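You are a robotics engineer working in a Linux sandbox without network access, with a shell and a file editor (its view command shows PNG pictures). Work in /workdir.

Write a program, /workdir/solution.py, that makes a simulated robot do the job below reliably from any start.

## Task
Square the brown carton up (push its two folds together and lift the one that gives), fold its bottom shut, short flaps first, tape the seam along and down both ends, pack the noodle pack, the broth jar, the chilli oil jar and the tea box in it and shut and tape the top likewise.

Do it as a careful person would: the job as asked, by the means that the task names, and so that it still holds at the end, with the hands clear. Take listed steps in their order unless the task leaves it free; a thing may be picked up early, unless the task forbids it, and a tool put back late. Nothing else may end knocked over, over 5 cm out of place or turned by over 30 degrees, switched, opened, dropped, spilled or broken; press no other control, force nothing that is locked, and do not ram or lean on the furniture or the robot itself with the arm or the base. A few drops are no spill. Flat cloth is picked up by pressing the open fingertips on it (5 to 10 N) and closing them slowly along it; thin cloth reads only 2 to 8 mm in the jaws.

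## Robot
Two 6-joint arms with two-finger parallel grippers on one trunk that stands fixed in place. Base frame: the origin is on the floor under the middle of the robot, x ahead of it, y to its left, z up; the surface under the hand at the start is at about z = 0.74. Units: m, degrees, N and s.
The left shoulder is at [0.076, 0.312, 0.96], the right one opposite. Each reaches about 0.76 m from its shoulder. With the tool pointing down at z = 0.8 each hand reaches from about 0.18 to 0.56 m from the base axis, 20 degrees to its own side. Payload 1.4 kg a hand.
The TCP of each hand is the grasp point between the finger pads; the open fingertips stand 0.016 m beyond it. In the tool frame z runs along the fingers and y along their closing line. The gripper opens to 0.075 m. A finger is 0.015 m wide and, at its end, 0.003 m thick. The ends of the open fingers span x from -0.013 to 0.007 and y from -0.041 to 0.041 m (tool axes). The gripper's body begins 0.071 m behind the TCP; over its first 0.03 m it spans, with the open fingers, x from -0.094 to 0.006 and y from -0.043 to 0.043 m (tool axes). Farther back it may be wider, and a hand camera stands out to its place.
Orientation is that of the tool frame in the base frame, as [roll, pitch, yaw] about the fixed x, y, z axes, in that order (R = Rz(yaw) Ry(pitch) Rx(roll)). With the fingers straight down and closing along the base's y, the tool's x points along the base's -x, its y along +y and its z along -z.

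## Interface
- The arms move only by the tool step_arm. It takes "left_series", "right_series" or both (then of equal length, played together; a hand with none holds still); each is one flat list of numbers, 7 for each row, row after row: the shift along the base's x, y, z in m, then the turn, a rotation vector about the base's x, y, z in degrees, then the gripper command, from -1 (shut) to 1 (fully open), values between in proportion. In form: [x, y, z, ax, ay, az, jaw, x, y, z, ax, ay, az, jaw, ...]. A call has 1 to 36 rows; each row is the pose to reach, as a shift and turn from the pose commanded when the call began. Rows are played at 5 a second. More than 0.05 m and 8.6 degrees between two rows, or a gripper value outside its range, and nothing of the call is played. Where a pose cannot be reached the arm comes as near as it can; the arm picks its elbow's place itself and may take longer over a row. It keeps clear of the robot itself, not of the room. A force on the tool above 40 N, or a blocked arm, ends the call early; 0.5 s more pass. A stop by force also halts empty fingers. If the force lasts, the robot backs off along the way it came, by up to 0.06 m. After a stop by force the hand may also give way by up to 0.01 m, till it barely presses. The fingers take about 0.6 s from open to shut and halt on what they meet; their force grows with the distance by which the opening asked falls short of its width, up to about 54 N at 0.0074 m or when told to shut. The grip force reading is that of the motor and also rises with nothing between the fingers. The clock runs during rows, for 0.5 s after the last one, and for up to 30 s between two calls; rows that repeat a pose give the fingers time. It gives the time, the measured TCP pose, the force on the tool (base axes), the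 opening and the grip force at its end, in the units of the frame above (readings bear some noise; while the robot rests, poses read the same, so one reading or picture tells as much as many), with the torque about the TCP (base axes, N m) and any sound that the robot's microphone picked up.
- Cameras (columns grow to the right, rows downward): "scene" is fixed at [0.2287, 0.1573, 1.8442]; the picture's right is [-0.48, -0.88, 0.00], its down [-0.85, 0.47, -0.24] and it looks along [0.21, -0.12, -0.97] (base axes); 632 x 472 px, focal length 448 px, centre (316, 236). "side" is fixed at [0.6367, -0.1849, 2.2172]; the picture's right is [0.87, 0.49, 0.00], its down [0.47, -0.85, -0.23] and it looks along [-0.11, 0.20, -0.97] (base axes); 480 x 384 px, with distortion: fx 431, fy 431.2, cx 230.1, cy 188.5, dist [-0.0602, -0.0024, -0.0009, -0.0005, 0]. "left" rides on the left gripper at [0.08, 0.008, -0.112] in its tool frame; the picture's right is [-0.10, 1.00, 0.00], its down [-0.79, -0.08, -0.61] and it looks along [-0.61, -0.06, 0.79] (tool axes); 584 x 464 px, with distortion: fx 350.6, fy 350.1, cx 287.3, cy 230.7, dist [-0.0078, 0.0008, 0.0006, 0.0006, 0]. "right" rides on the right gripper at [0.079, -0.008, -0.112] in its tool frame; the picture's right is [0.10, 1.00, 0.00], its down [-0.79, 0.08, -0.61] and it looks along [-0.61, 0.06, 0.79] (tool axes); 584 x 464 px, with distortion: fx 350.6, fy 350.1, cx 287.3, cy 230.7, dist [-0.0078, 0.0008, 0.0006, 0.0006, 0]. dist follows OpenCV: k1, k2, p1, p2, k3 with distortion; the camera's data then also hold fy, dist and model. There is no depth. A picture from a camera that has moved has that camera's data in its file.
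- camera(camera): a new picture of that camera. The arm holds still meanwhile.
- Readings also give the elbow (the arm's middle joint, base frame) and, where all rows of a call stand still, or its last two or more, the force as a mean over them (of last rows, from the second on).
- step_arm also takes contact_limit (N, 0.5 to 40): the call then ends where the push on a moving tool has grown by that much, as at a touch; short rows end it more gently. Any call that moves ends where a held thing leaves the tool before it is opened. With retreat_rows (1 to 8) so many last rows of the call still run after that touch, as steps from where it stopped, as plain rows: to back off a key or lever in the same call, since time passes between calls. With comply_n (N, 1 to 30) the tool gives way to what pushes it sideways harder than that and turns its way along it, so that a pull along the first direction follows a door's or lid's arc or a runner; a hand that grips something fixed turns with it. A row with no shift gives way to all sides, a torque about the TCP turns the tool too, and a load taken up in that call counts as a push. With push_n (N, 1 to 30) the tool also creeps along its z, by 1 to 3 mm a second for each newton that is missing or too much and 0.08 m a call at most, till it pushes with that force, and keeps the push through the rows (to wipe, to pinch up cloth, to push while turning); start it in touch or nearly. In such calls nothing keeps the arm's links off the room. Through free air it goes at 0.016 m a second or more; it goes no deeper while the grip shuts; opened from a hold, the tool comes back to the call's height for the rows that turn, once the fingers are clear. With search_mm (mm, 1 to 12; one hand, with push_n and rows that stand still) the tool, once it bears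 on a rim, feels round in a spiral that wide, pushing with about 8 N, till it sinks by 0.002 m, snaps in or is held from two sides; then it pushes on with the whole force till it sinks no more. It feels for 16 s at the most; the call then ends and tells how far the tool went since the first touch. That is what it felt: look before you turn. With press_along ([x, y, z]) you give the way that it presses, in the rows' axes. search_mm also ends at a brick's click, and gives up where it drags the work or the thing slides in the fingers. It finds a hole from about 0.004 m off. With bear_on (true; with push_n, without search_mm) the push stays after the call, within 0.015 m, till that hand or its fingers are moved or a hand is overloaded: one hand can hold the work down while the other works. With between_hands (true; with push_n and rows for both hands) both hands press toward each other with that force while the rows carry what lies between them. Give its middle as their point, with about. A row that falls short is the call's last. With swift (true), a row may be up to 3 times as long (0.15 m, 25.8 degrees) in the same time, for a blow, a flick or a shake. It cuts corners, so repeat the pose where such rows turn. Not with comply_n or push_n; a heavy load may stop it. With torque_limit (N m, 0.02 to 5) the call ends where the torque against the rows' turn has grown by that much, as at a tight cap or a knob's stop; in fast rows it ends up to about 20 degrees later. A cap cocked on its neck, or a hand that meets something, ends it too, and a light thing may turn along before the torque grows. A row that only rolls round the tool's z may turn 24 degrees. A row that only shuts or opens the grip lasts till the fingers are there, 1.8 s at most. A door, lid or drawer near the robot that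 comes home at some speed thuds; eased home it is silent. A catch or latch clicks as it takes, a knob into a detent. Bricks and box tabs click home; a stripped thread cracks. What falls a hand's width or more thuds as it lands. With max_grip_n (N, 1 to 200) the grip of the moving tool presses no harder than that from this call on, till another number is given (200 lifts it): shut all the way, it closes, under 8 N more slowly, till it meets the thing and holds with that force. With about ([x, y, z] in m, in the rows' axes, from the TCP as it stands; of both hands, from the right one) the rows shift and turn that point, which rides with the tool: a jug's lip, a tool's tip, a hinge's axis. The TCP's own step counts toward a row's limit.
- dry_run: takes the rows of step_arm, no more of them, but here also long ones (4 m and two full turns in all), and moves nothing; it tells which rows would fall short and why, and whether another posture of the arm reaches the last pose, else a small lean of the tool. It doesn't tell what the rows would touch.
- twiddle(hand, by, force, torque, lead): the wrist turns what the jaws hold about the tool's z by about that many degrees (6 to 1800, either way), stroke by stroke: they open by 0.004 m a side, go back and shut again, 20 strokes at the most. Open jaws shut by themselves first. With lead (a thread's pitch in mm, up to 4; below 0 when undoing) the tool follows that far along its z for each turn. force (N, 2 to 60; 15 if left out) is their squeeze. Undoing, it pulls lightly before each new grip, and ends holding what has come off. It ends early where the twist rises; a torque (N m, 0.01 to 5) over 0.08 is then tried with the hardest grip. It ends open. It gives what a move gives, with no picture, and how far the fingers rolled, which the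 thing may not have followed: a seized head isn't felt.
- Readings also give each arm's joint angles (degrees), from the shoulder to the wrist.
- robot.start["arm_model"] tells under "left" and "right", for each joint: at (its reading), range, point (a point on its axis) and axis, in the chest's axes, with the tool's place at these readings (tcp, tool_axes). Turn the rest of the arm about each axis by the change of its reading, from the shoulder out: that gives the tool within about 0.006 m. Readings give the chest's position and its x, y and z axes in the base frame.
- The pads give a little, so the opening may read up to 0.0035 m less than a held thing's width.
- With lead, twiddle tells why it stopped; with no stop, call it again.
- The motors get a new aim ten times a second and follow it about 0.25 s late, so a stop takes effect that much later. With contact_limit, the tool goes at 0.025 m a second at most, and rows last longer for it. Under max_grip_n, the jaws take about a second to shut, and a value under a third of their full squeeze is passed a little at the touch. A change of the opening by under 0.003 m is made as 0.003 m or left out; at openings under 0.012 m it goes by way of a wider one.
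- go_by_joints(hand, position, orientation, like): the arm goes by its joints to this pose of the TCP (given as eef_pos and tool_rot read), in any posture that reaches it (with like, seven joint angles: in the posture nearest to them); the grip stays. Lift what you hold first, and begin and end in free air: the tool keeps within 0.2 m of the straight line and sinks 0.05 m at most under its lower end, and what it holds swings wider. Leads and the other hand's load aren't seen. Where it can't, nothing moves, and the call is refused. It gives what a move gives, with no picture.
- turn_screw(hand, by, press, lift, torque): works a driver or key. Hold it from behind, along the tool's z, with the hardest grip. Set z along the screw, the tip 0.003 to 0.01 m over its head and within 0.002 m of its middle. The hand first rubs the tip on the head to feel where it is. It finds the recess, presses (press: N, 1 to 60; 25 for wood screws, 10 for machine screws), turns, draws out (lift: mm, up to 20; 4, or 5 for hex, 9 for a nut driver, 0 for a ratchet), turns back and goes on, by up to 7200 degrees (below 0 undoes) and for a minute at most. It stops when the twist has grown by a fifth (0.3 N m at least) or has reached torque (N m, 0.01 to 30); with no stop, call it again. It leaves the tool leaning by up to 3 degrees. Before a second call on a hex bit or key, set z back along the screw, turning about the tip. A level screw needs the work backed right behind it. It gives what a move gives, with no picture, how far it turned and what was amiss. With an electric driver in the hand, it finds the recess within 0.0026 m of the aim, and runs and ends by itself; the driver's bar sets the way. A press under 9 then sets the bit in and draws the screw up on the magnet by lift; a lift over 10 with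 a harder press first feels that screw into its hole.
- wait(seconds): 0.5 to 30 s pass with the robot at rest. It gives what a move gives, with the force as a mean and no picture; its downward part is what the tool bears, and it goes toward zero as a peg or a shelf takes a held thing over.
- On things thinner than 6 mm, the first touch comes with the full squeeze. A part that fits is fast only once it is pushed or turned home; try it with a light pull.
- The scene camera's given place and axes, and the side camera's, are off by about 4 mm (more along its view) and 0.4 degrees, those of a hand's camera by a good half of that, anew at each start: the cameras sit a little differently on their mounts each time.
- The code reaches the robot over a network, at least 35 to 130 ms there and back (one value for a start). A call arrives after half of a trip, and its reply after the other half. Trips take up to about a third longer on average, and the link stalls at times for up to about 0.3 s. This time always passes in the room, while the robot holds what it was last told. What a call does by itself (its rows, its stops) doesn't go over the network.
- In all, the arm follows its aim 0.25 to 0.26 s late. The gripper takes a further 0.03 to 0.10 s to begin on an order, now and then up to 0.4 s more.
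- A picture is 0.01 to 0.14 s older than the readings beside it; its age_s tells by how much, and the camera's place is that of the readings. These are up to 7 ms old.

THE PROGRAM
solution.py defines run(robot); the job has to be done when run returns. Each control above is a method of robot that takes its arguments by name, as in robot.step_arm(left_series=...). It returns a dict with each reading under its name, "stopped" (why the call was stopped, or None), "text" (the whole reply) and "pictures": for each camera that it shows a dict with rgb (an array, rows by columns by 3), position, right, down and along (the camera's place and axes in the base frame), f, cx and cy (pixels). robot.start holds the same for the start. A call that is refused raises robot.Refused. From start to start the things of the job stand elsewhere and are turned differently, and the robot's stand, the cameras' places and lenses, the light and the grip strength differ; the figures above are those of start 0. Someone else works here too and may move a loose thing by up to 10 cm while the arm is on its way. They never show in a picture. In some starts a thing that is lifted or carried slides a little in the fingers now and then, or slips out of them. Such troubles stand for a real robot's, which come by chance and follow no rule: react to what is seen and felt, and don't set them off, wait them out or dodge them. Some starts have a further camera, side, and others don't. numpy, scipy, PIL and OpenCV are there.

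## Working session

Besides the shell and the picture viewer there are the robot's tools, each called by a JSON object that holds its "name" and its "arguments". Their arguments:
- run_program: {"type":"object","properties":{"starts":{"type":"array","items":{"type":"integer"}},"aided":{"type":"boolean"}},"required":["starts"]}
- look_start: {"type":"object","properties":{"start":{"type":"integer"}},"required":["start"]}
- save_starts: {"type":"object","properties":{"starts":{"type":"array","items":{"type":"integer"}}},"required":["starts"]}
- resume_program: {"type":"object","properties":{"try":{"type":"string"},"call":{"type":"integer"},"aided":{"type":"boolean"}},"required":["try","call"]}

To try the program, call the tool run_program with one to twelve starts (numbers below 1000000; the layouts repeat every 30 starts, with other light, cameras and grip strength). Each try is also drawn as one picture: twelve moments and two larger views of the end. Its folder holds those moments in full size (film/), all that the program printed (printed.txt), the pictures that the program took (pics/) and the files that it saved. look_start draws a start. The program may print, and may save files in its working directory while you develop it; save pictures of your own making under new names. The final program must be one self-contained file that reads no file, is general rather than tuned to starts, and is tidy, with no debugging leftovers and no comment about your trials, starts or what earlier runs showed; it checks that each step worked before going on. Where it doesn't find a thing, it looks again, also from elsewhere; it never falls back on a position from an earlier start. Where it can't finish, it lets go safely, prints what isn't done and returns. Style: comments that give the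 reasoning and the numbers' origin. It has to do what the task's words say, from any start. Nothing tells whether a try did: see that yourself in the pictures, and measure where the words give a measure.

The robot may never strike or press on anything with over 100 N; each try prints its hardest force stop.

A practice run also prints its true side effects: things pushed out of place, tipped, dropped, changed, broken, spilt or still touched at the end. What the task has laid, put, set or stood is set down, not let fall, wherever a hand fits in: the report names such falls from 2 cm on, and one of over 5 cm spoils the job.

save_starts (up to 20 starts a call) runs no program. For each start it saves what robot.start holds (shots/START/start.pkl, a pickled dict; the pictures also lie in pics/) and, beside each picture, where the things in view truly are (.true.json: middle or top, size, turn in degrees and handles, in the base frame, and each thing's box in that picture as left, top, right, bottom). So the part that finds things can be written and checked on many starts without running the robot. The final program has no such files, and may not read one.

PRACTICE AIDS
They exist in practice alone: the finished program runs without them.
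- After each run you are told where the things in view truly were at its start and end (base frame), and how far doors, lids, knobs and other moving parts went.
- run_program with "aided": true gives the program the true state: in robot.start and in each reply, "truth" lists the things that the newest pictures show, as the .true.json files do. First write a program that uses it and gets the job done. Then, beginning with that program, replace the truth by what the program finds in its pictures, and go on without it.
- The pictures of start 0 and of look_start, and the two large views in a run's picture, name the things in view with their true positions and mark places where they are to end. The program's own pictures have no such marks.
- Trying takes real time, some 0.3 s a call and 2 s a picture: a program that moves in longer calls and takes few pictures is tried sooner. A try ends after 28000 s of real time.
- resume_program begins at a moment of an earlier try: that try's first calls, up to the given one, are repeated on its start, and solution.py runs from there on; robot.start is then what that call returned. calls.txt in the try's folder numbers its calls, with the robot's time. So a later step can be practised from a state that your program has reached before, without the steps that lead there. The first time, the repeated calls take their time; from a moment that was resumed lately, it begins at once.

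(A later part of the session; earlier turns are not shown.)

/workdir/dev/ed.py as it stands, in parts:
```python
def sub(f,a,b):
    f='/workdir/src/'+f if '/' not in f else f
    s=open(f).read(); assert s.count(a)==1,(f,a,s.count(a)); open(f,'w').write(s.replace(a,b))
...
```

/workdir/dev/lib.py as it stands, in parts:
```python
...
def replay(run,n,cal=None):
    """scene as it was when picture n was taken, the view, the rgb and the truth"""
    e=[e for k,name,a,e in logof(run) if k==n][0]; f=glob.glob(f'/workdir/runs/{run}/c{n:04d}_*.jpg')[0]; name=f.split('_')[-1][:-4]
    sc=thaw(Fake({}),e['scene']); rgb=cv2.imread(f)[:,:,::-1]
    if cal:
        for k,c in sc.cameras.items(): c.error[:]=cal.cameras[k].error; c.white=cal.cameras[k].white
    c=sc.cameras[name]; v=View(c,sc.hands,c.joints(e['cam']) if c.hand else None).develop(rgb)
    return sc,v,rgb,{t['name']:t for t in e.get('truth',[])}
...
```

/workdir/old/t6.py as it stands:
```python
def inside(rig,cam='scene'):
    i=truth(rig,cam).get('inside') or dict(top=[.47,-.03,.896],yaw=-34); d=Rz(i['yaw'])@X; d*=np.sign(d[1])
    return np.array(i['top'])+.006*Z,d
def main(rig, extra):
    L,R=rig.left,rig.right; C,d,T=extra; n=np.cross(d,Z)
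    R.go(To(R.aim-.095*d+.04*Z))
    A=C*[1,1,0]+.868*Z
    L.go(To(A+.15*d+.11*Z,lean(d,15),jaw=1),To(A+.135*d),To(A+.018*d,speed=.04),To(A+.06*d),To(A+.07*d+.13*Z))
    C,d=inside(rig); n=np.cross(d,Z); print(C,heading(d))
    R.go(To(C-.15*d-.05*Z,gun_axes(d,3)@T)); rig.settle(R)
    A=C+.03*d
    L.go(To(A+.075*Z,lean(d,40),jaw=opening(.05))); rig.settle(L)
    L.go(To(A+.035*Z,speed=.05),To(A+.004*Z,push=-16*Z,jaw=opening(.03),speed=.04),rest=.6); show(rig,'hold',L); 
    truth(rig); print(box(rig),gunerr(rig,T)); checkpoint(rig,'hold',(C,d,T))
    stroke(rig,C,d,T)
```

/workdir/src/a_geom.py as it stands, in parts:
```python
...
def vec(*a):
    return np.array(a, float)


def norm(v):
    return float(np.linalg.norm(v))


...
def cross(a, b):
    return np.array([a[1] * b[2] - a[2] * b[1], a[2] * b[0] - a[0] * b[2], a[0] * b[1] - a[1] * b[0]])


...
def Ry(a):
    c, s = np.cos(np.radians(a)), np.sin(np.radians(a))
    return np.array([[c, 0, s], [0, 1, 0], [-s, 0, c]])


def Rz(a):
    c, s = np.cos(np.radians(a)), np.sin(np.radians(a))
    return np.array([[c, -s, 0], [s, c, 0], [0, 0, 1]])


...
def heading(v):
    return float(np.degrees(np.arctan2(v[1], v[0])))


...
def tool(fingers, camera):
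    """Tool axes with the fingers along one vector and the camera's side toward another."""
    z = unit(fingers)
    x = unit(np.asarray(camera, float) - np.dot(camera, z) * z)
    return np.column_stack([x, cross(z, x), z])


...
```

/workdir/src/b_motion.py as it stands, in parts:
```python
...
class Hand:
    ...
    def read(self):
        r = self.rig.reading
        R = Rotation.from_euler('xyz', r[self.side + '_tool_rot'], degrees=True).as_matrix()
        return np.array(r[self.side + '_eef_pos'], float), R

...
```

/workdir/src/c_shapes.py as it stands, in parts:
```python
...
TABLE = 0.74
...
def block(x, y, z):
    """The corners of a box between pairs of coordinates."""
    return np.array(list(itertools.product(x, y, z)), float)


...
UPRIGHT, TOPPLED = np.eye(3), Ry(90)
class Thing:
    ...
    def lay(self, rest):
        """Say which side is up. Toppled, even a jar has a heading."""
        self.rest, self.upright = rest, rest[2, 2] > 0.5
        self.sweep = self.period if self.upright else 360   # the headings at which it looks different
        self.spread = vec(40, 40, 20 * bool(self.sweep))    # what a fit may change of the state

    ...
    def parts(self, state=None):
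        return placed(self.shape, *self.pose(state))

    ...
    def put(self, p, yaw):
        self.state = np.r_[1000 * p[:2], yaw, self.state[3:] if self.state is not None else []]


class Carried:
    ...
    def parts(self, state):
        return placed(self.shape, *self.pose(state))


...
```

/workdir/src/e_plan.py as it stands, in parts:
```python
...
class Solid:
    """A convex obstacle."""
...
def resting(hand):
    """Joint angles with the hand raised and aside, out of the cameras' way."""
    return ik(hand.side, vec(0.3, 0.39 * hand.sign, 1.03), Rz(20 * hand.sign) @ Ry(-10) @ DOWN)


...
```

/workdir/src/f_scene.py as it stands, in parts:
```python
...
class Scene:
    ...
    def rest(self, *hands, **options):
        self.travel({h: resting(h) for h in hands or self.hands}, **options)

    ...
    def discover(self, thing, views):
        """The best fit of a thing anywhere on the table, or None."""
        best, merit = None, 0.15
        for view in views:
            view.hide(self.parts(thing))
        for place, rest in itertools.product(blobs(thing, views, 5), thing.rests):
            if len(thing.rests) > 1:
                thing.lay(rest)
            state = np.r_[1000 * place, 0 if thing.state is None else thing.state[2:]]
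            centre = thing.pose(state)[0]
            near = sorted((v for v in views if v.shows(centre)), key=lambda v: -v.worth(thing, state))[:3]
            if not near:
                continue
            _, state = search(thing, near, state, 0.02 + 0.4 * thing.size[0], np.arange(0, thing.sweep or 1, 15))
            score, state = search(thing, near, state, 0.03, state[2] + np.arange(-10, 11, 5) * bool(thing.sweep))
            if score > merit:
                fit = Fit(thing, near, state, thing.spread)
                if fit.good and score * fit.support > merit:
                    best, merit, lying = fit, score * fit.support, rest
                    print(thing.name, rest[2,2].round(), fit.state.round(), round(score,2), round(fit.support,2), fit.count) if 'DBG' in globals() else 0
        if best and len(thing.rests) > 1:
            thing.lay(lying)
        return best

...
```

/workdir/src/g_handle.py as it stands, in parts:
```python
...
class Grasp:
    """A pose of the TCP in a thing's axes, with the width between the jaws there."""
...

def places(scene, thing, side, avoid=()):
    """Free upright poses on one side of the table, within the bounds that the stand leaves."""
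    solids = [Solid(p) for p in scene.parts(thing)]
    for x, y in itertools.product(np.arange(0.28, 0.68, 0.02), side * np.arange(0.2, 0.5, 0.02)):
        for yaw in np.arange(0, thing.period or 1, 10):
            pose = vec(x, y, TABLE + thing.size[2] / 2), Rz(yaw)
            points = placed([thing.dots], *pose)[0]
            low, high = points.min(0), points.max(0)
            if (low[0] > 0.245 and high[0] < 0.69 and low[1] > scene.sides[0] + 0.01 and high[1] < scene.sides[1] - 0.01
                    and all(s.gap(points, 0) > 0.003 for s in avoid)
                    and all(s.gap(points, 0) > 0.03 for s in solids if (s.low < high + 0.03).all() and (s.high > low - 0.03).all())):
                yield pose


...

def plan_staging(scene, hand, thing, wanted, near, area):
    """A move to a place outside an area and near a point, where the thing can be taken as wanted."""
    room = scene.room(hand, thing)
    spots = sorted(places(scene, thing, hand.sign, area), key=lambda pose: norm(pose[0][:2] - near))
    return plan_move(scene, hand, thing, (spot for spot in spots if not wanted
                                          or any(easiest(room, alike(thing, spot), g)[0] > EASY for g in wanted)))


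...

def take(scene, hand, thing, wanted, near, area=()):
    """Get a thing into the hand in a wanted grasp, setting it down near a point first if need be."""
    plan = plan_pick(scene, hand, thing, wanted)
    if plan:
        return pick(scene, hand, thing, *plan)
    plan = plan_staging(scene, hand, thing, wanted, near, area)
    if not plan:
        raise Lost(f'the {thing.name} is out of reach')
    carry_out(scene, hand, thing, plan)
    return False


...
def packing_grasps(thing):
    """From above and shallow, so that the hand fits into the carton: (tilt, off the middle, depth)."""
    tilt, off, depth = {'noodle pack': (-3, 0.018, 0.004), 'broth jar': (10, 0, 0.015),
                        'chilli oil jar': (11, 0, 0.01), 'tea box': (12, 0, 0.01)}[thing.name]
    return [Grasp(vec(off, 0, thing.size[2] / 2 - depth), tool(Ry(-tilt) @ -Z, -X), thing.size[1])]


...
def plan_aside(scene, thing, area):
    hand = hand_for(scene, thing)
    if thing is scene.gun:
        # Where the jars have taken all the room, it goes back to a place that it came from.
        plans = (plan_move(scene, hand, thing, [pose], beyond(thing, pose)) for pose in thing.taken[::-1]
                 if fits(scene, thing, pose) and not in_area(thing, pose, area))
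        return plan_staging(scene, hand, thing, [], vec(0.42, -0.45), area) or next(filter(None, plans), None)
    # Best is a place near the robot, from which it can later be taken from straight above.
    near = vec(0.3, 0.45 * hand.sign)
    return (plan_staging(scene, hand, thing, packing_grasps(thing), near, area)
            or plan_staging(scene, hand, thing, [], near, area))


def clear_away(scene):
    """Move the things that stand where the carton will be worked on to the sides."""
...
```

```bash
cd /workdir && cat src/c_shapes.py | sed -n 1,130p; dev/lg 087_start133 500 545 right chi | head -80
```

```text
# ---------------------------------------------------------------- shapes

TABLE = 0.74
CORNERS = np.array(list(itertools.product((-0.5, 0.5), repeat=3)))


def slab(centre, a, b, c):
    """The corners of a box with edges a, b and c."""
    return centre + CORNERS @ np.array([a, b, c])


def block(x, y, z):
    """The corners of a box between pairs of coordinates."""
    return np.array(list(itertools.product(x, y, z)), float)


def drum(x, y, z, diameter):
    """The corners of an upright 16-sided prism between a pair of heights."""
    r = diameter / 2 * 1.013        # gives the polygon the circle's area
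    return np.array([[x + r * cosd(a), y + r * sind(a), h] for a in np.arange(16) * 22.5 for h in z])


def placed(parts, p, R):
    return [p + part @ R.T for part in parts]


def dots(parts, step):
    """Points all over convex parts, about a step apart, for clearances."""
    found = {}
    for part in parts:
        pairs = np.array(list(itertools.combinations(part, 2)))
        count = int(np.linalg.norm(pairs[:, 1] - pairs[:, 0], axis=1).max() / step) + 2
        for t in np.linspace(0, 1, count)[1:-1]:
            for p in pairs[:, 0] + t * (pairs[:, 1] - pairs[:, 0]):
                found.setdefault(tuple(np.round(p / step)), p)
    return np.vstack([*parts, *found.values()])


def gripper(width):
    """The hand's convex parts in the tool's axes: the fingers' four, its body, motor and camera.

    Tips and body are as the robot's description gives them; the fingers' taper, the motor and
    the camera's stalk are as the pictures show them.
    """
    parts = []
    for s in (-1, 1):
        def cut(z, back, thick):
            return block((back, 0.007), (s * width / 2, s * (width / 2 + thick)), (z,))
        middle = cut(-0.022, -0.045, 0.015)
        parts += [np.vstack([cut(0.016, -0.013, 0.003), middle]),
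                  np.vstack([middle, cut(-0.055, -0.094, 0.034), cut(-0.068, -0.094, 0.034)])]
    return parts + [block((-0.094, 0.006), (-0.043, 0.043), (-0.09, -0.06)),
                    block((-0.074, -0.014), (-0.03, 0.03), (-0.19, -0.09)),
                    block((-0.02, 0.08), (-0.012, 0.012), (-0.134, -0.118)),
                    block((0.07, 0.108), (-0.022, 0.022), (-0.14, -0.104))]


def limbs(side, q):
    """Balls (centres and radii) that cover the arm from the shoulder to the wrist."""
    points, axes, _, R = links(side, q)
    _, shoulder, elbow, wrist, centre, _ = points
    fore = unit(wrist - elbow)
    rise = elbow + 0.06 * fore + 0.045 * cross(fore, axes[2])       # the forearm is cranked
    chain = [(shoulder, elbow, 6, 0.05), (elbow, rise, 2, 0.05), (rise, wrist, 7, 0.04),
             (wrist, centre, 2, 0.045), (centre - 0.05 * axes[4], centre + 0.05 * axes[4], 3, 0.04)]
    centres = np.vstack([np.linspace(a, b, n) for a, b, n, _ in chain])
    return centres, np.concatenate([np.full(n, r) for _, _, n, r in chain])


# ---------------------------------------------------------------- the things

# Colours against the grey table, as log(red/green), log(green/blue) and log brightness.
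COLOUR = dict(table=(0, 0, -0.15), card=(0.24, 0.32, -0.3), cream=(0.12, 0.16, 0.2),
              gold=(0.2, 0.85, -0.2), brown=(0.45, 0.55, -0.9), red=(1.0, 0.1, -0.8),
              black=(0, 0, -1.5), green=(-0.3, 0.24, -0.7), orange=(0.43, 0.62, -0.3),
              glare=(0, 0, 0.6))
# Gloss pales a colour and shade deepens it; these shades go by the same names.
SHADES = list(COLOUR.items()) + [('green', (-0.12, 0.08, 0.1)), ('orange', (0.35, 0.5, 0)),
                                 ('red', (0.6, 0.05, -0.2))]


UPRIGHT, TOPPLED = np.eye(3), Ry(90)


class Thing:
    """A rigid thing of convex parts. Its state is its place on the table (mm) and its heading."""

    def __init__(self, name, shape, size, period, weight):
        self.name, self.size, self.period, self.weight = name, vec(*size), period, weight
        self.shape = [part for part, _ in shape]        # about the middle of the thing
        self.colours = [colour for _, colour in shape]
        self.rests = [UPRIGHT]                          # the ways in which it may lie
        self.lay(UPRIGHT)
        self.state = None
        self.dots = dots(self.shape, 0.025) if shape else None
        self.grip = None                                # its pose in the hand that holds it
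        self.gauged = None                              # how it seemed to lie there at first
        self.missed = np.zeros(3)                       # where a close look last failed to show it
        self.taken = []                                 # the poses from which it has been taken

    def lay(self, rest):
        """Say which side is up. Toppled, even a jar has a heading."""
        self.rest, self.upright = rest, rest[2, 2] > 0.5
        self.sweep = self.period if self.upright else 360   # the headings at which it looks different
        self.spread = vec(40, 40, 20 * bool(self.sweep))    # what a fit may change of the state

    @property
    def height(self):
        return abs(self.rest[2]) @ self.size

    def pose(self, state=None):
        x, y, yaw = (self.state if state is None else state)[:3]
        return vec(x / 1000, y / 1000, TABLE + self.height / 2), Rz(yaw) @ self.rest

    def parts(self, state=None):
        return placed(self.shape, *self.pose(state))

    @property
    def centre(self):
        return self.pose()[0]

    @property
    def yaw(self):
        return self.state[2]

    def put(self, p, yaw):
        self.state = np.r_[1000 * p[:2], yaw, self.state[3:] if self.state is not None else []]


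class Carried:
500 step 21 [ 298 -390 1031] tilt 10 [-20  -2  94  78  90   0] F [4 0 2] w61 
501 step 3 [ 298 -390 1031] tilt 10 [-20  -2  94  78  90   0] F [ 3 -1  1] w61 
502 step 0 [ 298 -390 1031] tilt 10 [-21  -2  95  78  90   0] F [4 0 2] w61 
503 left chi [ 380 -440   80] true [ 406 -432  769] 86 t0
504 step 0 [ 297 -390 1030] tilt 10 [-21  -2  95  78  90   0] F [ 2 -1  2] w61 
505 side chi [ 380 -440   80] true [ 406 -432  769] 86 t0
506 scene chi [ 380 -440   80] true [ 406 -432  769] 86 t0
507 step 3 [ 297 -390 1030] tilt 10 [-21  -2  95  78  90   0] F [3 0 1] w61 
508 step 10 [ 374 -441  839] tilt 12 [-24  22 111  36  88 -12] F [2 0 2] w75 
509 step 3 [ 373 -442  838] tilt 12 [-24  22 112  35  88 -11] F [ 4 -2  0] w75 
510 step 3 [ 376 -443  839] tilt 13 [-24  21 112  35  88 -11] F [ 0  2 -4] w75 
511 step 3 [ 374 -443  841] tilt 13 [-24  21 111  35  88 -12] F [ 1  0 -4] w75 
512 right chi [ 380 -440   80] true [ 406 -432  769] 86 t0
513 scene chi [ 400 -434    0] true [ 406 -432  769] 86 t0
514 side chi [ 400 -434    0] true [ 406 -432  769] 86 t0
515 step 7 [ 296 -388 1035] tilt 12 [-20  -4  95  78  90   0] F [-1  0 -2] w75 
516 step 11 [ 394 -435  840] tilt 12 [-22  24 107  37  88  -9] F [1 1 2] w75 
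517 right chi [ 400 -434    0] true [ 406 -432  769] 86 t0
518 step 5 [ 402 -435  791] tilt 12 [-21  32 109  28  88  -9] F [0 0 3] w75 
519 step 3 [ 403 -438  789] tilt 12 [-22  32 109  27  88  -9] F [-6  2  1] w75 
520 step 3 [ 407 -438  792] tilt 13 [-22  32 108  27  88  -9] F [ 0  0 -2] w75 
521 step 3 [ 401 -436  789] tilt 12 [-22  32 109  27  88  -9] F [ 6 -2 -1] w75 
522 step 7 [ 401 -436  789] tilt 12 [-22  32 109  28  88  -9] F [ 4 -1  0] w44 
523 step 4 [ 403 -437  818] tilt 12 [-22  28 106  33  88  -9] F [ 1  0 -4] w44 
524 scene chi [ 401 -433    0] true [ 408 -433  798] 86 t0
525 side chi [ 401 -433    0] true [ 408 -433  798] 86 t0
526 step 18 [ 431 -245  944] tilt 12 [ 8 22 86 61 92 14] F [ 0 -1  0] w21 stopped in row 8 (right hand): the held 
527 step 3 [ 436 -274  926] tilt 12 [ 3 22 90 56 91 10] F [-2  0  2] w0 
528 step 14 [314 -24 980] tilt 12 [46 20 80 70 97 43] F [-5 -6 -4] w0 
529 step 2 [ 316  -24 1012] tilt 13 [46 21 71 77 97 43] F [-4 -4 -2] w75 
530 step 13 [ 299 -389 1031] tilt 10 [-20  -2  94  78  90   0] F [ 5 -1  3] w75 
531 scene chi [ 401 -433    0] true [ 456 -319  762] 165 t90
532 side chi [ 401 -433    0] true [ 456 -319  762] 165 t90
533 right chi [ 401 -433    0] true [ 456 -319  762] 165 t90
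534 step 11 [ 531 -273  994] tilt 36 [-11  33  68  59  60  51] F [-9  2 -3] w75 
535 right chi [ 401 -433    0] true [ 456 -319  762] 165 t90
536 scene chi [ 401 -433    0] true [ 456 -319  762] 165 t90
537 step 14 [ 490 -186  998] tilt 50 [-6 33 78 70 40 99] F [ 4 -1  2] w75 
538 right chi [ 401 -433    0] true [ 456 -319  762] 165 t90
539 scene chi [ 401 -433    0] true [ 456 -319  762] 165 t90
540 step 16 [456 129 992] tilt 52 [33 53 48 48 46 86] F [-12  -7  -2] w75 
541 right chi [ 401 -433    0] true [ 456 -319  762] 165 t90
542 scene chi [ 401 -433    0] true [ 456 -319  762] 165 t90
543 step 6 [562  95 940] tilt 45 [29 60 40 40 68 82] F [-12  -6   0] w75 
544 right chi [ 401 -433    0] true [ 456 -319  762] 165 t90
545 scene chi [ 401 -433    0] true [ 456 -319  762] 165 t90
```

```bash
cd /workdir && cat dev/t23.py; timeout 500 python3 dev/t23.py | tail -40
```

```text
exec(open('/workdir/dev/lib.py').read())
import os
for d in sorted(glob.glob('/workdir/runs/0[78][0-9]_start*')):
    if not os.path.exists(d+'/log.pkl'): continue
    run=os.path.basename(d); L=logof(run)
    for i,(k,name,a,e) in enumerate(L):
        if 'held thing left' in (e['stopped'] or ''):
            s='left' if '(left hand)' in e['stopped'] else 'right'; w=L[i-1][3].get(s+'_width',0)
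            if w>.015 and a[s+'_series'][-1]==-1:
                T={}
                for _,n2,_,e2 in L[i+1:i+9][::-1]: T.update({t['name']:t for t in e2.get('truth',[]) if 'carton' not in t['name']})
                print(run,k,s,f'w{w*1e3:.0f}',np.round(e[s+'_eef_pos'],2),re.search(r'row \d+',e['stopped'])[0],'of',len(a[s+'_series'])//7,[(n[:5],t['centre'],t['tilt']) for n,t in T.items() if t.get('tilt',0)>8])
080_start1 292 right w22 [ 0.34 -0.27  0.83] row 4 of 4 []
085_start9 331 right w22 [ 0.43 -0.31  0.88] row 6 of 12 []
087_start146 426 right w51 [ 0.51 -0.33  0.85] row 8 of 25 []
087_start149 224 right w22 [ 0.43 -0.36  0.86] row 5 of 22 []
```

```bash
cd /workdir && cat src/b_motion.py
```

```text
# ---------------------------------------------------------------- moving


class Stuck(Exception):
    """A step cannot be done."""


class Lost(Stuck):
    """A thing is not where, or not as, it should be."""


class Slipped(Stuck):
    """A hand has lost what it held."""


class Hand:
    """One arm: where it is meant to be, and what is commanded to get it there.

    Joint angles are kept as the robot reads them, places as they truly are. The command leads
    the wanted angles by the friction's lag and by the bend that the wanted push needs, so a path
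    is given as places and forces of a working point of the tool.
    """

    def __init__(self, rig, side):
        self.rig, self.side, self.sign = rig, side, SIDE[side]
        self.error = np.zeros(len(ARM_SPREAD))
        self.jaw = opening(self.width)
        self.point = TIP
        self.load = (0.0, TCP)      # the weight held, and where in the tool's axes it hangs
        self.held = None
        self.adopt()

    def adopt(self):
        """Take the measured pose as the commanded one, as the robot does after a stop."""
        self.cmd, self.q = self.read, self.measured
        self.lead, self.sag, self.push = np.zeros(6), np.zeros(6), np.zeros(3)

    def droop(self, q):
        """Degrees by which the load bends the joints."""
        return np.degrees(self.load[0] * jacobian(self.side, q, self.load[1])[2] / SPRING)

    def pose(self, q):
        return true_pose(self.side, q, self.error, self.load)

    def solve(self, p, R):
        """Read joint angles that truly bring the TCP to a pose, or None."""
        back = turn(-self.error[9:12])
        base = mount(self.side)
        q = ik(self.side, base + back @ (p - base - self.error[6:9] / 1000), back @ R)
        return None if q is None else q - joint_error(self.side, q - self.error[:6], self.error, self.load)

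    @property
    def read(self):
        r = self.rig.reading
        R = Rotation.from_euler('xyz', r[self.side + '_tool_rot'], degrees=True).as_matrix()
        return np.array(r[self.side + '_eef_pos'], float), R

    @property
    def measured(self):
        """Joint angles from the pose's reading, which is finer than their own."""
        q = ik(self.side, *self.read)
        return np.delete(self.rig.reading[self.side + '_joint angles'], 2) if q is None else q

    @property
    def tcp(self):
        return self.pose(self.measured)

    @property
    def at(self):
        """Measured place of the working point."""
        p, R = self.tcp
        return p + R @ self.point

    @property
    def aim(self):
        """Wanted place of the working point."""
        p, R = self.pose(self.q)
        return p + R @ self.point

    @property
    def R(self):
        return self.pose(self.q)[1]

    @property
    def width(self):
        return self.rig.reading[self.side + '_width']

    @property
    def holds(self):
        """Whether the jaws, told to shut, are kept apart by something."""
        return self.width > 0.012

    @property
    def give(self):
        """How far the working point gives way to a force, as a matrix in m/N."""
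        J = jacobian(self.side, self.measured, self.point)
        return J / SPRING @ J.T

    @property
    def force(self):
        """What the working point pushes with, from how far it lags behind its command."""
        q = self.measured
        bend = np.radians(ik(self.side, *self.cmd) - q - self.lead - self.droop(q))
        return np.linalg.solve(self.give, jacobian(self.side, q, self.point) @ bend)

    def joints(self, p, R):
        """Joint angles that bring the working point to p; at the edge of reach the tool leans."""
        q = self.solve(p - R @ self.point, R)
        if q is not None and (LIMITS[0] <= q).all() and (q <= LIMITS[1]).all() and q[2] > BENT:
            return q

        def miss(q):
            there, axes = self.pose(q)
            return np.r_[5000 * (there + axes @ self.point - p), turn_of(axes @ R.T), max(0, BENT - q[2]) / 2]
        first = np.clip(self.q if q is None else q, LIMITS[0] + 0.1, LIMITS[1] - 0.1)
        fit = least_squares(miss, first, bounds=LIMITS, xtol=1e-5)
        if norm(fit.fun) > 40:
            raise Stuck(f'the {self.side} arm does not reach {np.round(p, 3)}')
        return fit.x

    def path(self, *stops):
        """A function of time giving (joints, push, jaw) along the stops, and its duration."""
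        legs, q, p, R, push, jaw = [], self.q, self.aim, self.R, self.push, self.jaw
        for s in stops:
            if s.q is None:
                p1, R1 = p if s.p is None else s.p, R if s.R is None else s.R
                swing = None
            else:
                p1, R1 = self.pose(s.q)
                p1 = p1 + R1 @ self.point
                swing = (self.joints(p, R) if q is None else q, s.q)
            push1 = push if s.push is None else np.asarray(s.push, float)
            jaw = jaw if s.jaw is None else s.jaw
            rv = turn_of(R1 @ R.T)
            time = s.time or max(0.2, norm(p1 - p) / s.speed, norm(rv) / s.spin,
                                 norm(push1 - push) / 15)
            legs.append((time, p, p1, R, rv, push, push1, jaw, swing))
            q, p, R, push = s.q, p1, R1, push1

        def sample(t):
            for leg in legs:
                if t <= leg[0] + 1e-6 or leg is legs[-1]:
                    break
                t -= leg[0]
            time, p0, p1, R0, rv, f0, f1, jaw, swing = leg
            k = min(1.0, t / time)
            if swing:
                q = swing[0] + k * (swing[1] - swing[0])
            else:
                q = self.joints(p0 + k * (p1 - p0), turn(k * rv) @ R0)
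            return q, f0 + k * (f1 - f0), jaw
        return sample, sum(leg[0] for leg in legs)

    def command(self, q, push, lead, sag):
        J = jacobian(self.side, q, self.point)
        bend = J.T @ push / SPRING
        # With the tool 0.1 m behind its command at a light push, the robot takes the arm for blocked.
        most = max(0.088, 0.006 * norm(push))
        bend = np.degrees(bend) * most / max(most, norm(J @ bend))
        q = np.clip(q + bend + lead + sag, RANGE[:, 0] + 0.7, RANGE[:, 1] - 0.7)
        return fk(self.side, q)

    def rows(self, samples):
        """States (joints, push, jaw, lead, sag, commanded pose) for the samples of a path."""
        out, last, lead = [], self.q, self.lead
        missing = self.sag - self.droop(self.q)         # a new load is taken up over a few rows
        for q, push, jaw in samples:
            lead = np.clip(lead + 4 * (q - last), -np.maximum(STICK, -lead), np.maximum(STICK, lead))
            missing = missing * max(0.0, 1 - 3 / (abs(missing).sum() + 1e-9))
            sag = self.droop(q) + missing
            out.append((q, push, jaw, lead, sag, self.command(q, push, lead, sag)))
            last = q
        return out

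    def bridge(self, row):
        """Rows that lead from where a stop has left the arm to a row of its path."""
        self.cmd = p, R = self.read
        shift, twist = row[-1][0] - p, turn_of(row[-1][1] @ R.T)
        return [(*row[:-1], (p + k * shift, turn(k * twist) @ R)) for k in np.linspace(0, 1, 7)[1:-1]]

    def go(self, *stops, **how):
        return self.rig.go({self: stops}, **how)


class To:
    """A stop on a path: a pose, or joint angles to swing to; what is left out stays as it was."""

    def __init__(self, p=None, R=None, push=None, jaw=None, speed=0.15, spin=35, time=None, q=None):
        self.p, self.R, self.push, self.jaw, self.q = p, R, push, jaw, q
        self.speed, self.spin, self.time = speed, spin, time


def opening(width):
    """The jaw command for an opening in m."""
    return float(np.clip(width / 0.0375 - 1, -1, 1))


class Rig:
    """The robot with its two hands."""

    def __init__(self, robot):
        self.robot, self.reading = robot, robot.start
        self.hands = self.left, self.right = Hand(self, 'left'), Hand(self, 'right')
        self.heard = ''             # the replies to the last path, which name its sounds

    def go(self, paths, rest=0.2, **options):
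        """Play the hands' paths together; False if the robot stopped them."""
        plans = {h: h.path(*stops) for h, stops in paths.items()}
        duration = max(t for _, t in plans.values())
        count = int(np.ceil(duration * 5 - 1e-6))
        for _ in range(8):
            times = duration * np.arange(1, count + 1) / count
            rows = {h: h.rows([f(t) for t in times]) for h, (f, _) in plans.items()}
            excess = max(self.longest_step(h, r) for h, r in rows.items())
            if excess <= 1:
                break
            count = int(np.ceil(count * min(excess * 1.05, 2)))
        else:
            raise Stuck('a path is too abrupt for the arm')
        still = int(round(rest * 5))
        return self.play({h: r + r[-1:] * still for h, r in rows.items()}, **options)

    @staticmethod
    def longest_step(hand, rows):
        """The longest step between rows, as a share of what the robot takes (0.05 m, 8.6 degrees)."""
        poses = [hand.cmd] + [r[-1] for r in rows]
        return max(max(norm(b[0] - a[0]) / 0.048, norm(turn_of(b[1] @ a[1].T)) / 8.2)
                   for a, b in zip(poses, poses[1:]))

    def play(self, rows, **options):
        self.heard = ''
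        while all(rows.values()):
            # A call's turns count from its start, so it must not turn by half a circle or more.
            count = min(36, *map(len, rows.values()))
            while any(norm(turn_of(row[-1][1] @ h.cmd[1].T)) > 150 for h, r in rows.items() for row in r[:count]):
                count -= 1
            series = {}
            for h, r in rows.items():
                p0, R0 = h.cmd
                series[h.side + '_series'] = [float(x) for _, _, jaw, _, _, (p, R) in r[:count]
                                              for x in (*(p - p0), *turn_of(R @ R0.T), jaw)]
                h.q, h.push, h.jaw, h.lead, h.sag, h.cmd = r[count - 1]
            self.reading = self.robot.step_arm(**series, **options)
            self.heard += self.reading['text']
            stop = self.reading['stopped'] or ''
            false_alarm = any(f'({h.side} hand): the held thing left' in stop and not h.held for h in rows)
            if false_alarm:
                # The robot takes card that was between open fingers for a load: go on from there.
                count = min(count, int(re.search(r'row (\d+)', stop)[1])) - 1
                rows = {h: r[:count] + h.bridge(r[count]) + r[count:] for h, r in rows.items()}
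            elif stop or 'out of reach' in self.reading['text']:
                for h in rows:
                    h.adopt() if stop else self.retake(h)
                return False
            rows = {h: r[count:] for h, r in rows.items()}
        return True

    def retake(self, hand):
        """After a row fell short the commanded pose is not known, so the measured one is ordered."""
        hand.adopt()
        with contextlib.suppress(self.robot.Refused):
            self.reading = self.robot.go_by_joints(
                hand=hand.side, position=list(self.reading[hand.side + '_eef_pos']),
                orientation=list(self.reading[hand.side + '_tool_rot']), like=list(self.reading[hand.side + '_joint angles']))

    def settle(self, *hands, within=0.002, tries=3):
        """In free air: nudge each joint that friction left short until the point is in place."""
        for _ in range(tries):
            rows = {}
            for h in hands:
                if norm(h.at - h.aim) > within:
                    miss = h.q - h.measured
                    same_way = miss * h.lead > 0
                    lead = np.where(same_way, h.lead + miss, np.sign(miss) * STICK * 0.9)
                    lead = np.clip(np.where(abs(miss) > 0.12, lead, h.lead), -3, 3)
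                    rows[h] = [(h.q, h.push, h.jaw, now, h.sag, h.command(h.q, h.push, now, h.sag))
                               for now in ((h.lead + lead) / 2, lead, lead)]
            if not rows or not self.play(rows):
                return

    def insist(self):
        """Both hands slide something: they push on sideways until their points are in place."""
        for _ in range(3):
            misses = np.array([level(h.aim - h.at) for h in self.hands])
            # How far apart they are is up to the thing.
            between = unit(level(self.left.at - self.right.at))
            misses -= np.outer((0.5, -0.5), (misses[0] - misses[1]) @ between * between)
            if np.linalg.norm(misses, axis=1).max() < 0.005:
                return
            # Sideways the arms give by 7 mm a newton.
            self.go({h: [To(push=h.push + miss / 0.007, time=0.4)] for h, miss in zip(self.hands, misses)}, rest=0.4)

    def wait(self, seconds):
        self.reading = self.robot.wait(seconds=seconds)
```

```bash
cd /workdir && cat > /tmp/e1.py <<'EOF'
exec(open('/workdir/dev/ed.py').read())
sub('f_scene', """                    print(thing.name, rest[2,2].round(), fit.state.round(), round(score,2), round(fit.support,2), fit.count) if 'DBG' in globals() else 0
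""", "")
sub('g_handle', '''def places(scene, thing, side, avoid=()):
    """Free upright poses on one side of the table, within the bounds that the stand leaves."""
    solids = [Solid(p) for p in scene.parts(thing)]
    for x, y in itertools.product(np.arange(0.28, 0.68, 0.02), side * np.arange(0.2, 0.5, 0.02)):
        for yaw in np.arange(0, thing.period or 1, 10):
            pose = vec(x, y, TABLE + thing.size[2] / 2), Rz(yaw)
''', '''def places(scene, thing, side, avoid=(), upright=True):
    """Free poses on one side of the table, within the bounds that the stand leaves."""
    solids = [Solid(p) for p in scene.parts(thing)]
    turns = [Rz(a) for a in np.arange(0, thing.period or 1, 10)] if upright else [Rz(a) @ TOPPLED for a in (150, 180, 210)]
    for x, y in itertools.product(np.arange(0.28, 0.68, 0.02), side * np.arange(0.2, 0.5, 0.02)):
        for R in turns:
            pose = vec(x, y, TABLE + abs(R[2]) @ thing.size / 2), R
''')
sub('g_handle', '''def plan_staging(scene, hand, thing, wanted, near, area):
    """A move to a place outside an area and near a point, where the thing can be taken as wanted."""
    room = scene.room(hand, thing)
    spots = sorted(places(scene, thing, hand.sign, area), key=lambda pose: norm(pose[0][:2] - near))
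''', '''def plan_staging(scene, hand, thing, wanted, near, area, upright=True):
    """A move to a place outside an area and near a point, where the thing can be taken as wanted."""
    room = scene.room(hand, thing)
    spots = sorted(places(scene, thing, hand.sign, area, upright), key=lambda pose: norm(pose[0][:2] - near))
''')
sub('g_handle', '''def take(scene, hand, thing, wanted, near, area=()):''', '''def plan_detour(scene, hand, thing, area):
    """Where a toppled thing cannot be brought to its place: a move that stands it up, or readies it for that."""
    if thing.upright:
        return None
    near, fingers = vec(0.45, 0.3 * hand.sign), Ry(-45) @ -Z
    # Lying with its top toward the robot, it is taken at 45 degrees and set down at 45 the other way.
    righting = [Grasp(-0.009 * fingers, tool(fingers, side * cross(fingers, Y)), thing.size[1]) for side in (1, -1)]
    return plan_staging(scene, hand, thing, [], near, area) or plan_staging(scene, hand, thing, righting, near, area, False)


def take(scene, hand, thing, wanted, near, area=()):''')
sub('g_handle', '''    plan = plan_staging(scene, hand, thing, wanted, near, area)
    if not plan:''', '''    plan = plan_staging(scene, hand, thing, wanted, near, area) or plan_detour(scene, hand, thing, area)
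    if not plan:''')
sub('g_handle', '''            or plan_staging(scene, hand, thing, [], near, area))


def clear_away''', '''            or plan_staging(scene, hand, thing, [], near, area) or plan_detour(scene, hand, thing, area))


def clear_away''')
EOF
cat dev/ed.py; python3 /tmp/e1.py; cat dev/lib.py | head -40
```

```text
def sub(f,a,b):
    f='/workdir/src/'+f if '/' not in f else f
    s=open(f).read(); assert s.count(a)==1,(f,a,s.count(a)); open(f,'w').write(s.replace(a,b))
def cut(f,a,b,new):
    f='/workdir/src/'+f if '/' not in f else f
    s=open(f).read(); i=s.index(a); j=s.index(b,i+1) if b else len(s); open(f,'w').write(s[:i]+new+s[j:])
import glob,pickle,json,sys,time
for _f in sorted(glob.glob('/workdir/src/[a-z]_*.py')): exec(compile(open(_f).read(),_f,'exec'))
np.set_printoptions(precision=3, suppress=True, linewidth=200)
class Fake:
    def __init__(s,start): s.start=start
def shot(s):
    d=pickle.load(open(f'/workdir/shots/{s}/start.pkl','rb')); T={}
    for f in glob.glob(f'/workdir/shots/{s}/pics/*.true.json'):
        for t in json.load(open(f))['things']: T[t['name']]=t
    return d,T
def draw(v,rgb,things=(),k=1,reach=.004):
    im=cv2.resize((255*(rgb[:,:,::-1]/255.)**.7).astype(np.uint8),None,fx=k,fy=k,interpolation=cv2.INTER_CUBIC); h=cv2.resize(v.hidden,None,fx=k,fy=k,interpolation=0)>0; im[h]=im[h]*.7+(70,0,0)
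    for t in things:
        for p in v.outline(t)[1]: cv2.circle(im,tuple(np.round((p+.5)*k-.5).astype(int).tolist()),1,(0,255,0),-1)
        for p in v.match(t,t.state,reach)[1]: im[int((p[1]+.5)*k),int((p[0]+.5)*k)]=(0,0,255)
    return im
def sheet(ims,c,name='m'):
    H=max(i.shape[0] for i in ims);W=max(i.shape[1] for i in ims)
    ims=[np.pad(i,((0,H-i.shape[0]),(0,W-i.shape[1]),(0,0))) for i in ims]
    while len(ims)%c: ims.append(ims[0]*0)
    cv2.imwrite(f'/workdir/dev/img/{name}.png',np.vstack([np.hstack(ims[i:i+c]) for i in range(0,len(ims),c)]))
_d=open('/workdir/src/dev.py').read(); exec(_d[_d.index('def freeze'):_d.index('def checkpoint')])
def logof(run): return pickle.load(open(glob.glob(f'/workdir/runs/{run}')[0]+'/log.pkl','rb'))
def ckof(run,name):
    n,b,x=pickle.load(open(f'/workdir/runs/{run}/ck_{name}.pkl','rb')); return thaw(Fake({}),b)
def replay(run,n,cal=None):
    """scene as it was when picture n was taken, the view, the rgb and the truth"""
    e=[e for k,name,a,e in logof(run) if k==n][0]; f=glob.glob(f'/workdir/runs/{run}/c{n:04d}_*.jpg')[0]; name=f.split('_')[-1][:-4]
    sc=thaw(Fake({}),e['scene']); rgb=cv2.imread(f)[:,:,::-1]
    if cal:
        for k,c in sc.cameras.items(): c.error[:]=cal.cameras[k].error; c.white=cal.cameras[k].white
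    c=sc.cameras[name]; v=View(c,sc.hands,c.joints(e['cam']) if c.hand else None).develop(rgb)
    return sc,v,rgb,{t['name']:t for t in e.get('truth',[])}
def pics(run): return [k for k,name,a,e in logof(run) if name=='camera']
def crop(v,im,t,r,K,size=230):
    r=int(v.scale(t.centre)*r); c=v.pixels(t.centre).astype(int)
    return cv2.resize(np.pad(im,((r*K,r*K),(r*K,r*K),(0,0)))[c[1]*K:(c[1]+2*r)*K,c[0]*K:(c[0]+2*r)*K],(size,size),interpolation=cv2.INTER_AREA)Traceback (most recent call last):
  File "/tmp/e1.py", line 2, in <module>
    sub('f_scene', """                    print(thing.name, rest[2,2].round(), fit.state.round(), round(score,2), round(fit.support,2), fit.count) if 'DBG' in globals() else 0
    ~~~^^^^^^^^^^^^^^^^^^^^^^^^^^^^^^^^^^^^^^^^^^^^^^^^^^^^^^^^^^^^^^^^^^^^^^^^^^^^^^^^^^^^^^^^^^^^^^^^^^^^^^^^^^^^^^^^^^^^^^^^^^^^^^^^^^^^^^^^^^^^^^^^^^^^^^^^^^^^^^^^^^^^^^^^
    """, "")
    ^^^^^^^^
  File "<string>", line 3, in sub
FileNotFoundError: [Errno 2] No such file or directory: '/workdir/src/f_scene'
```

```bash
cd /workdir && sed -i "s/sub('f_scene'/sub('f_scene.py'/; s/sub('g_handle'/sub('g_handle.py'/" /tmp/e1.py && python3 /tmp/e1.py && cat > dev/t24.py <<'EOF'
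exec(open('/workdir/dev/lib.py').read())
sc=replay('087_start133',531)[0]; t=sc.goods[2]; t.rests=[UPRIGHT,TOPPLED]; t.lay(TOPPLED)
for h in sc.hands: h.q=resting(h)
area=[Solid(block((0.2, 0.5), (-0.2, 0.2), (0.6, 0.9)))]
print([(k.name,k.state[:3].round()) for k in sc.known])
for x,y in eval(sys.argv[1]):
    o=''; t0=time.time()
    for yaw in range(0,360,45):
        t.lay(TOPPLED); t.state=vec(x,y,yaw); s=''
        for k in range(3):
            p=plan_staging(sc,sc.right,t,packing_grasps(t),vec(.32,-.3),area) or plan_detour(sc,sc.right,t,area)
            if not p: s+='.'; break
            pose=p[2]; t.lay(UPRIGHT if pose[1][2,2]>.5 else TOPPLED); t.put(pose[0], heading(pose[1][:, 0 if t.upright else 2]))
            s+='U' if t.upright else 'l'
            if t.upright: break
        o+=' '+s
    print(x,y,o,round(time.time()-t0),flush=True)
EOF
(timeout 560 python3 dev/t24.py "((456,-319),(350,-230),(350,-300),(420,-200))" > /tmp/a.txt 2>&1 &) ; timeout 560 python3 dev/t24.py "((300,-400),(550,-300),(520,-150),(600,-400))"; sleep 5; cat /tmp/a.txt
```

```text
[('carton', array([349.,  -7., -86.])), ('chilli oil jar', array([ 401., -433.,    0.])), ('tea box', array([638., 360.,  71.])), ('tape gun', array([ 605., -405.,    8.]))]
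300 -400  U U U lU lU lU lU . 49
550 -300  . . U U U lU lU . 82
520 -150  . . lU . lU U U . 50
600 -400  . . . . . . . . 3
[('carton', array([349.,  -7., -86.])), ('chilli oil jar', array([ 401., -433.,    0.])), ('tea box', array([638., 360.,  71.])), ('tape gun', array([ 605., -405.,    8.]))]
456 -319  . . U U U U lU . 71
350 -230  U . lU lU lU U U U 47
350 -300  U U lU U lU U U U 20
420 -200  . . lU lU U U U U 40
```

```bash
cd /workdir && python3 - <<'EOF'
exec(open('/workdir/dev/ed.py').read())
sub('g_handle.py', "[Rz(a) @ TOPPLED for a in (150, 180, 210)]", "[Rz(a) @ TOPPLED for a in range(90, 271, 30)]")
EOF
(timeout 560 python3 dev/t24.py "((456,-319),(350,-230),(420,-200))" > /tmp/a.txt 2>&1 &) ; timeout 560 python3 dev/t24.py "((300,-400),(550,-300),(520,-150))"; sleep 20; cat /tmp/a.txt
```

```text
[('carton', array([349.,  -7., -86.])), ('chilli oil jar', array([ 401., -433.,    0.])), ('tea box', array([638., 360.,  71.])), ('tape gun', array([ 605., -405.,    8.]))]
300 -400  U U U lU lU lU lU lU 39
550 -300  lU lU U U U lU lU lU 66
520 -150  lU lU lU . lU U U . 41
[('carton', array([349.,  -7., -86.])), ('chilli oil jar', array([ 401., -433.,    0.])), ('tea box', array([638., 360.,  71.])), ('tape gun', array([ 605., -405.,    8.]))]
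456 -319  lU lU U U U U lU lU 51
350 -230  U lU lU lU lU U U U 41
420 -200  lU lU lU lU U U U U 31
```

```bash
cd /workdir; cat exp/f.py; cat exp/all.py; cat mk; cat dev/t6.py; ./mk all.py,f.py 087_start133 bro @531 @530
```

```text
FIRST=8; LAST=8

CK=['survey','clear','square','stood','shorts','longs','taped','upright','packed','tshorts','tlongs','ttaped','back']
def main(sc, extra):
    first=FIRST if 'FIRST' in globals() else extra or 0
    if not sc.gun.taken and getattr(sc.gun,'home',None): sc.gun.taken=[sc.gun.home]
    if not sc.gun.taken and first>6: sc.gun.taken=[sc.gun.pose()]
    o=[]
    try:
        for k in range(first, min(len(STEPS), globals().get('LAST',99)+1)):
            STEP[0]=k; STEPS[k][1](sc); STEP[0]=k+1; checkpoint(CK[k]); o.append(f'{CK[k]}:{sc.rig.robot.n}')
            if k<2: note(errors())
    finally: print(' '.join(o), f't={sc.rig.robot.clock:.0f} cpu={time.process_time():.0f}')
    let_go(sc)
#!/usr/bin/env python3
# mk experiment.py [run_prefix checkpoint]  -> solution.py (library + dev helpers + experiment); all starts of that run are embedded
import sys,glob,pickle
parts=sorted(glob.glob('/workdir/src/[a-y]_*.py'))+['/workdir/src/dev.py']+['/workdir/exp/'+f for f in sys.argv[1].split(',')]
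s=''.join(open(f).read() for f in parts); R=[]
for run,ck in zip(sys.argv[2::2],sys.argv[3::2]):
    if ck[0]=='@':
        e=[e for k,name,a,e in pickle.load(open(glob.glob(f'/workdir/runs/{run}*/log.pkl')[0],'rb')) if k==int(ck[1:])][0]
        R.append(pickle.dumps((int(ck[1:]),e['scene'],None)).hex())
    for f in sorted(glob.glob(f'/workdir/runs/{run}*/ck_{ck}.pkl')):
        b=open(f,'rb').read(); R.append(b.hex()); print('resume',f.split('/')[-2],pickle.loads(b)[0])
if R: s+=f'\nRESUME={R!r}\n'
compile(s,'solution.py','exec'); open('/workdir/solution.py','w').write(s)
exec(open('/workdir/dev/lib.py').read())
# offline planning over the layouts
def setup(s):
    d,T=shot(s); sc=Scene(Fake(d)); V=[View(c,sc.hands).develop(d['pictures'][c.name]['rgb']) for c in sc.cameras.values()]
    i=T['brown carton inside']; u=Rz(i['yaw'])@X; sc.note(sc.carton,np.r_[1000*(np.array(i['top'])+.039*cross(Z,u)+.07*u)[:2],i['yaw'],sc.carton.state[3:]])
    for t in [sc.gun]+sc.goods:
        tr=T.get(t.name,T.get('red tape gun') if t is sc.gun else None)
        if tr: sc.note(t,np.r_[1000*np.array(tr['centre'][:2]),tr['yaw']])
        else:
            f=sc.discover(t,V)
            if f: sc.note(t,f.state)
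            else: print('no',t.name); t.state=vec(600,-450,0); sc.note(t,t.state) if t is sc.gun else 0
    for h in sc.hands: h.q=resting(h)
    return sc
if __name__=='__main__':
  for s in map(int,sys.argv[1:]):
    t0=time.time(); sc=setup(s); area=work_area(sc); o=f'{s:2d} sides {np.round(sc.sides,2)} gun {np.round(sc.gun.state)}'
    way=lambda t:any(a.gap(placed([t.dots],*t.pose())[0],0)<-.008 for a in area)
    for _ in range(6):
        things=[t for t in [sc.gun]+sorted(sc.goods,key=lambda t:t.centre[0]) if t in sc.known and way(t)]
        if not things: break
        for t in things:
            p=plan_aside(sc,t,area)
            if p: break
        else: o+=' STUCK '+str([(t.name,np.round(t.state)) for t in things]); break
        tilt=np.degrees(np.arccos(-p[1].pose[1][2,2])); t.put(p[2][0],heading(p[2][1][:,0])); o+=f' |{t.name[:2]} t{tilt:.0f} {t.state[0]:.0f},{t.state[1]:.0f}'+(f',{t.yaw:.0f}' if t is sc.gun else '')
    c=sc.carton; c.posture='upright'; c.state=np.r_[340,0,-90,90,90,90,90,90,0,0,0,0]
    for t in sc.goods:
        if t not in sc.known: continue
        h=hand_for(sc,t)
        if not plan_pick(sc,h,t,packing_grasps(t)):
            p=plan_staging(sc,h,t,packing_grasps(t),vec(.33,.27*h.sign),[Solid(block((.2,.5),(-.19,.19),(.6,.9)))])
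            o+=f' /{t.name[:2]} '+(f't{np.degrees(np.arccos(-p[1].pose[1][2,2])):.0f} {1000*p[2][0][0]:.0f},{1000*p[2][0][1]:.0f}' if p else f'NOPICK {np.round(t.state)}')
        sc.known.remove(t)
    print(o,f'{time.time()-t0:.0f}s',flush=True)
resume 087_start133 504Traceback (most recent call last):
  File "/workdir/./mk", line 8, in <module>
    e=[e for k,name,a,e in pickle.load(open(glob.glob(f'/workdir/runs/{run}*/log.pkl')[0],'rb')) if k==int(ck[1:])][0]
                                            ~~~~~~~~~~~~~~~~~~~~~~~~~~~~~~~~~~~~~~~~~~^^^
IndexError: list index out of range
```

```bash
cd /workdir && ./mk all.py,f.py 087_start133 bro 087_start138 upright; (timeout 3000 python3 dev/t6.py $(seq 0 29) > /tmp/t6.txt 2>&1 &)
```

```text
resume 087_start133 504
resume 087_start138 350
```

{"name": "resume_program", "arguments": {"try": "087_start133", "call": 504, "aided": true}}

```text
start 133: the program ran to its end; ended at 1276 s after 201 calls; force stops 1, the hardest at 40 N; side effects: none; picture: runs/088_start133/film.png
truly, at the start (base frame, m): noodle pack middle [0.35, 0.31, 0.761], turned 17.0 degrees; brown carton inside top [0.499, 0.112, 0.813], turned -165.0 degrees; broth jar middle [0.485, -0.205, 0.773], turned 42.0 degrees; chilli oil jar middle [0.712, -0.144, 0.769], turned -132.0 degrees; tea box middle [0.639, 0.349, 0.77], turned 161.0 degrees; brown carton back bottom flap middle [0.353, 0.117, 0.751], turned to 0.0 degrees (shut 90.0, open 0.0); brown carton front bottom flap middle [0.488, 0.153, 0.742], turned to 0.0 degrees (shut 90.0, open 0.0); brown carton back wall middle [0.374, 0.038, 0.751], turned to 178.0 degrees (shut 90.0, open 0.0); brown carton left bottom flap middle [0.528, 0.159, 0.748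], turned to 0.0 degrees (shut 90.0, open 0.0); brown carton left wall middle [0.548, 0.084, 0.748], turned to 2.0 degrees (shut 90.0, open 0.0); brown carton back top flap middle [0.395, -0.041, 0.751], turned to 0.0 degrees (shut 90.0, open 0.0); brown carton right top flap middle [0.355, -0.047, 0.744], turned to -0.0 degrees (shut 90.0, open 0.0); brown carton front top flap middle [0.53, -0.004, 0.742], turned to 0.0 degrees (shut 90.0, open 0.0); red tape gun middle [0.597, -0.405, 0.769], turned 7.0 degrees; brown carton left top flap middle [0.568, 0.01, 0.748], turned to 0.0 degrees (shut 90.0, open 0.0)
truly, at the end (base frame, m): brown carton middle [0.433, -0.012, 0.787], turned -90.0 degrees; noodle pack middle [0.395, 0.005, 0.767], turned -86.0 degrees; brown carton inside top [0.361, -0.012, 0.748], turned -90.0 degrees; broth jar middle [0.361, -0.095, 0.78], turned -109.0 degrees; chilli oil jar middle [0.322, -0.036, 0.773], turned 71.0 degrees; tea box middle [0.324, 0.036, 0.777], turned -1.0 degrees; brown carton right top flap middle [0.36, -0.127, 0.865], turned to 0.3 degrees (shut 90.0, open 0.0); brown carton left top flap middle [0.361, 0.096, 0.865], turned to 1.2 degrees (shut 90.0, open 0.0); brown carton right wall middle [0.36, -0.127, 0.787], turned to 87.2 degrees (shut 90.0, open 0.0); brown carton left wall middle [0.361, 0.097, 0.787], turned to 87.2 degrees (shut 90.0, open 0.0); brown carton back top flap middle [0.29, -0.018, 0.869], turned to 1.4 degrees (shut 90.0, open 0.0); red tape gun middle [0.603, -0.409, 0.769], turned 7.0 degrees; brown carton front top flap middle [0.433, -0.012, 0.869], turned to -1.0 degrees (shut 90.0, open 0.0); brown carton left bottom flap middle [0.363, 0.061, 0.746], turned to 90.0 degrees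 (shut 90.0, open 0.0); brown carton back wall middle [0.289, -0.018, 0.787], turned to 92.8 degrees (shut 90.0, open 0.0)
truly, parts that move: brown carton back bottom flap turns from 90 (shut) to 0 (open) degrees: 0 at the start, -17 to 90.9 on the way, 90.3 at the end; brown carton front bottom flap turns from 90 (shut) to 0 (open) degrees: 0 at the start, -0.4 to 90.6 on the way, 90.3 at the end; brown carton back wall turns from 90 (shut) to 0 (open) degrees: 178 at the start, 45 to 178 on the way, 92.8 at the end; brown carton left bottom flap turns from 90 (shut) to 0 (open) degrees: 0 at the start, 0 to 162.3 on the way, 90 at the end; brown carton left wall turns from 90 (shut) to 0 (open) degrees: 2 at the start, 2 to 135 on the way, 87.2 at the end; brown carton back top flap turns from 90 (shut) to 0 (open) degrees: 0 at the start, -0.6 to 6.3 on the way, 1.4 at the end; brown carton right top flap turns from 90 (shut) to 0 (open) degrees: -0 at the start, -0.1 to 0.3 on the way, 0.3 at the end; brown carton front top flap turns from 90 (shut) to 0 (open) degrees: 0 at the start, -1 to 5.4 on the way, -1 at the end
  (656) left hand out of reach, : row 19 (row 19: the arm can't take that pose from this posture; short by 0.027 m and 7.0 degrees)
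packed:703 t=1272 cpu=26
slack 657l:-6
```

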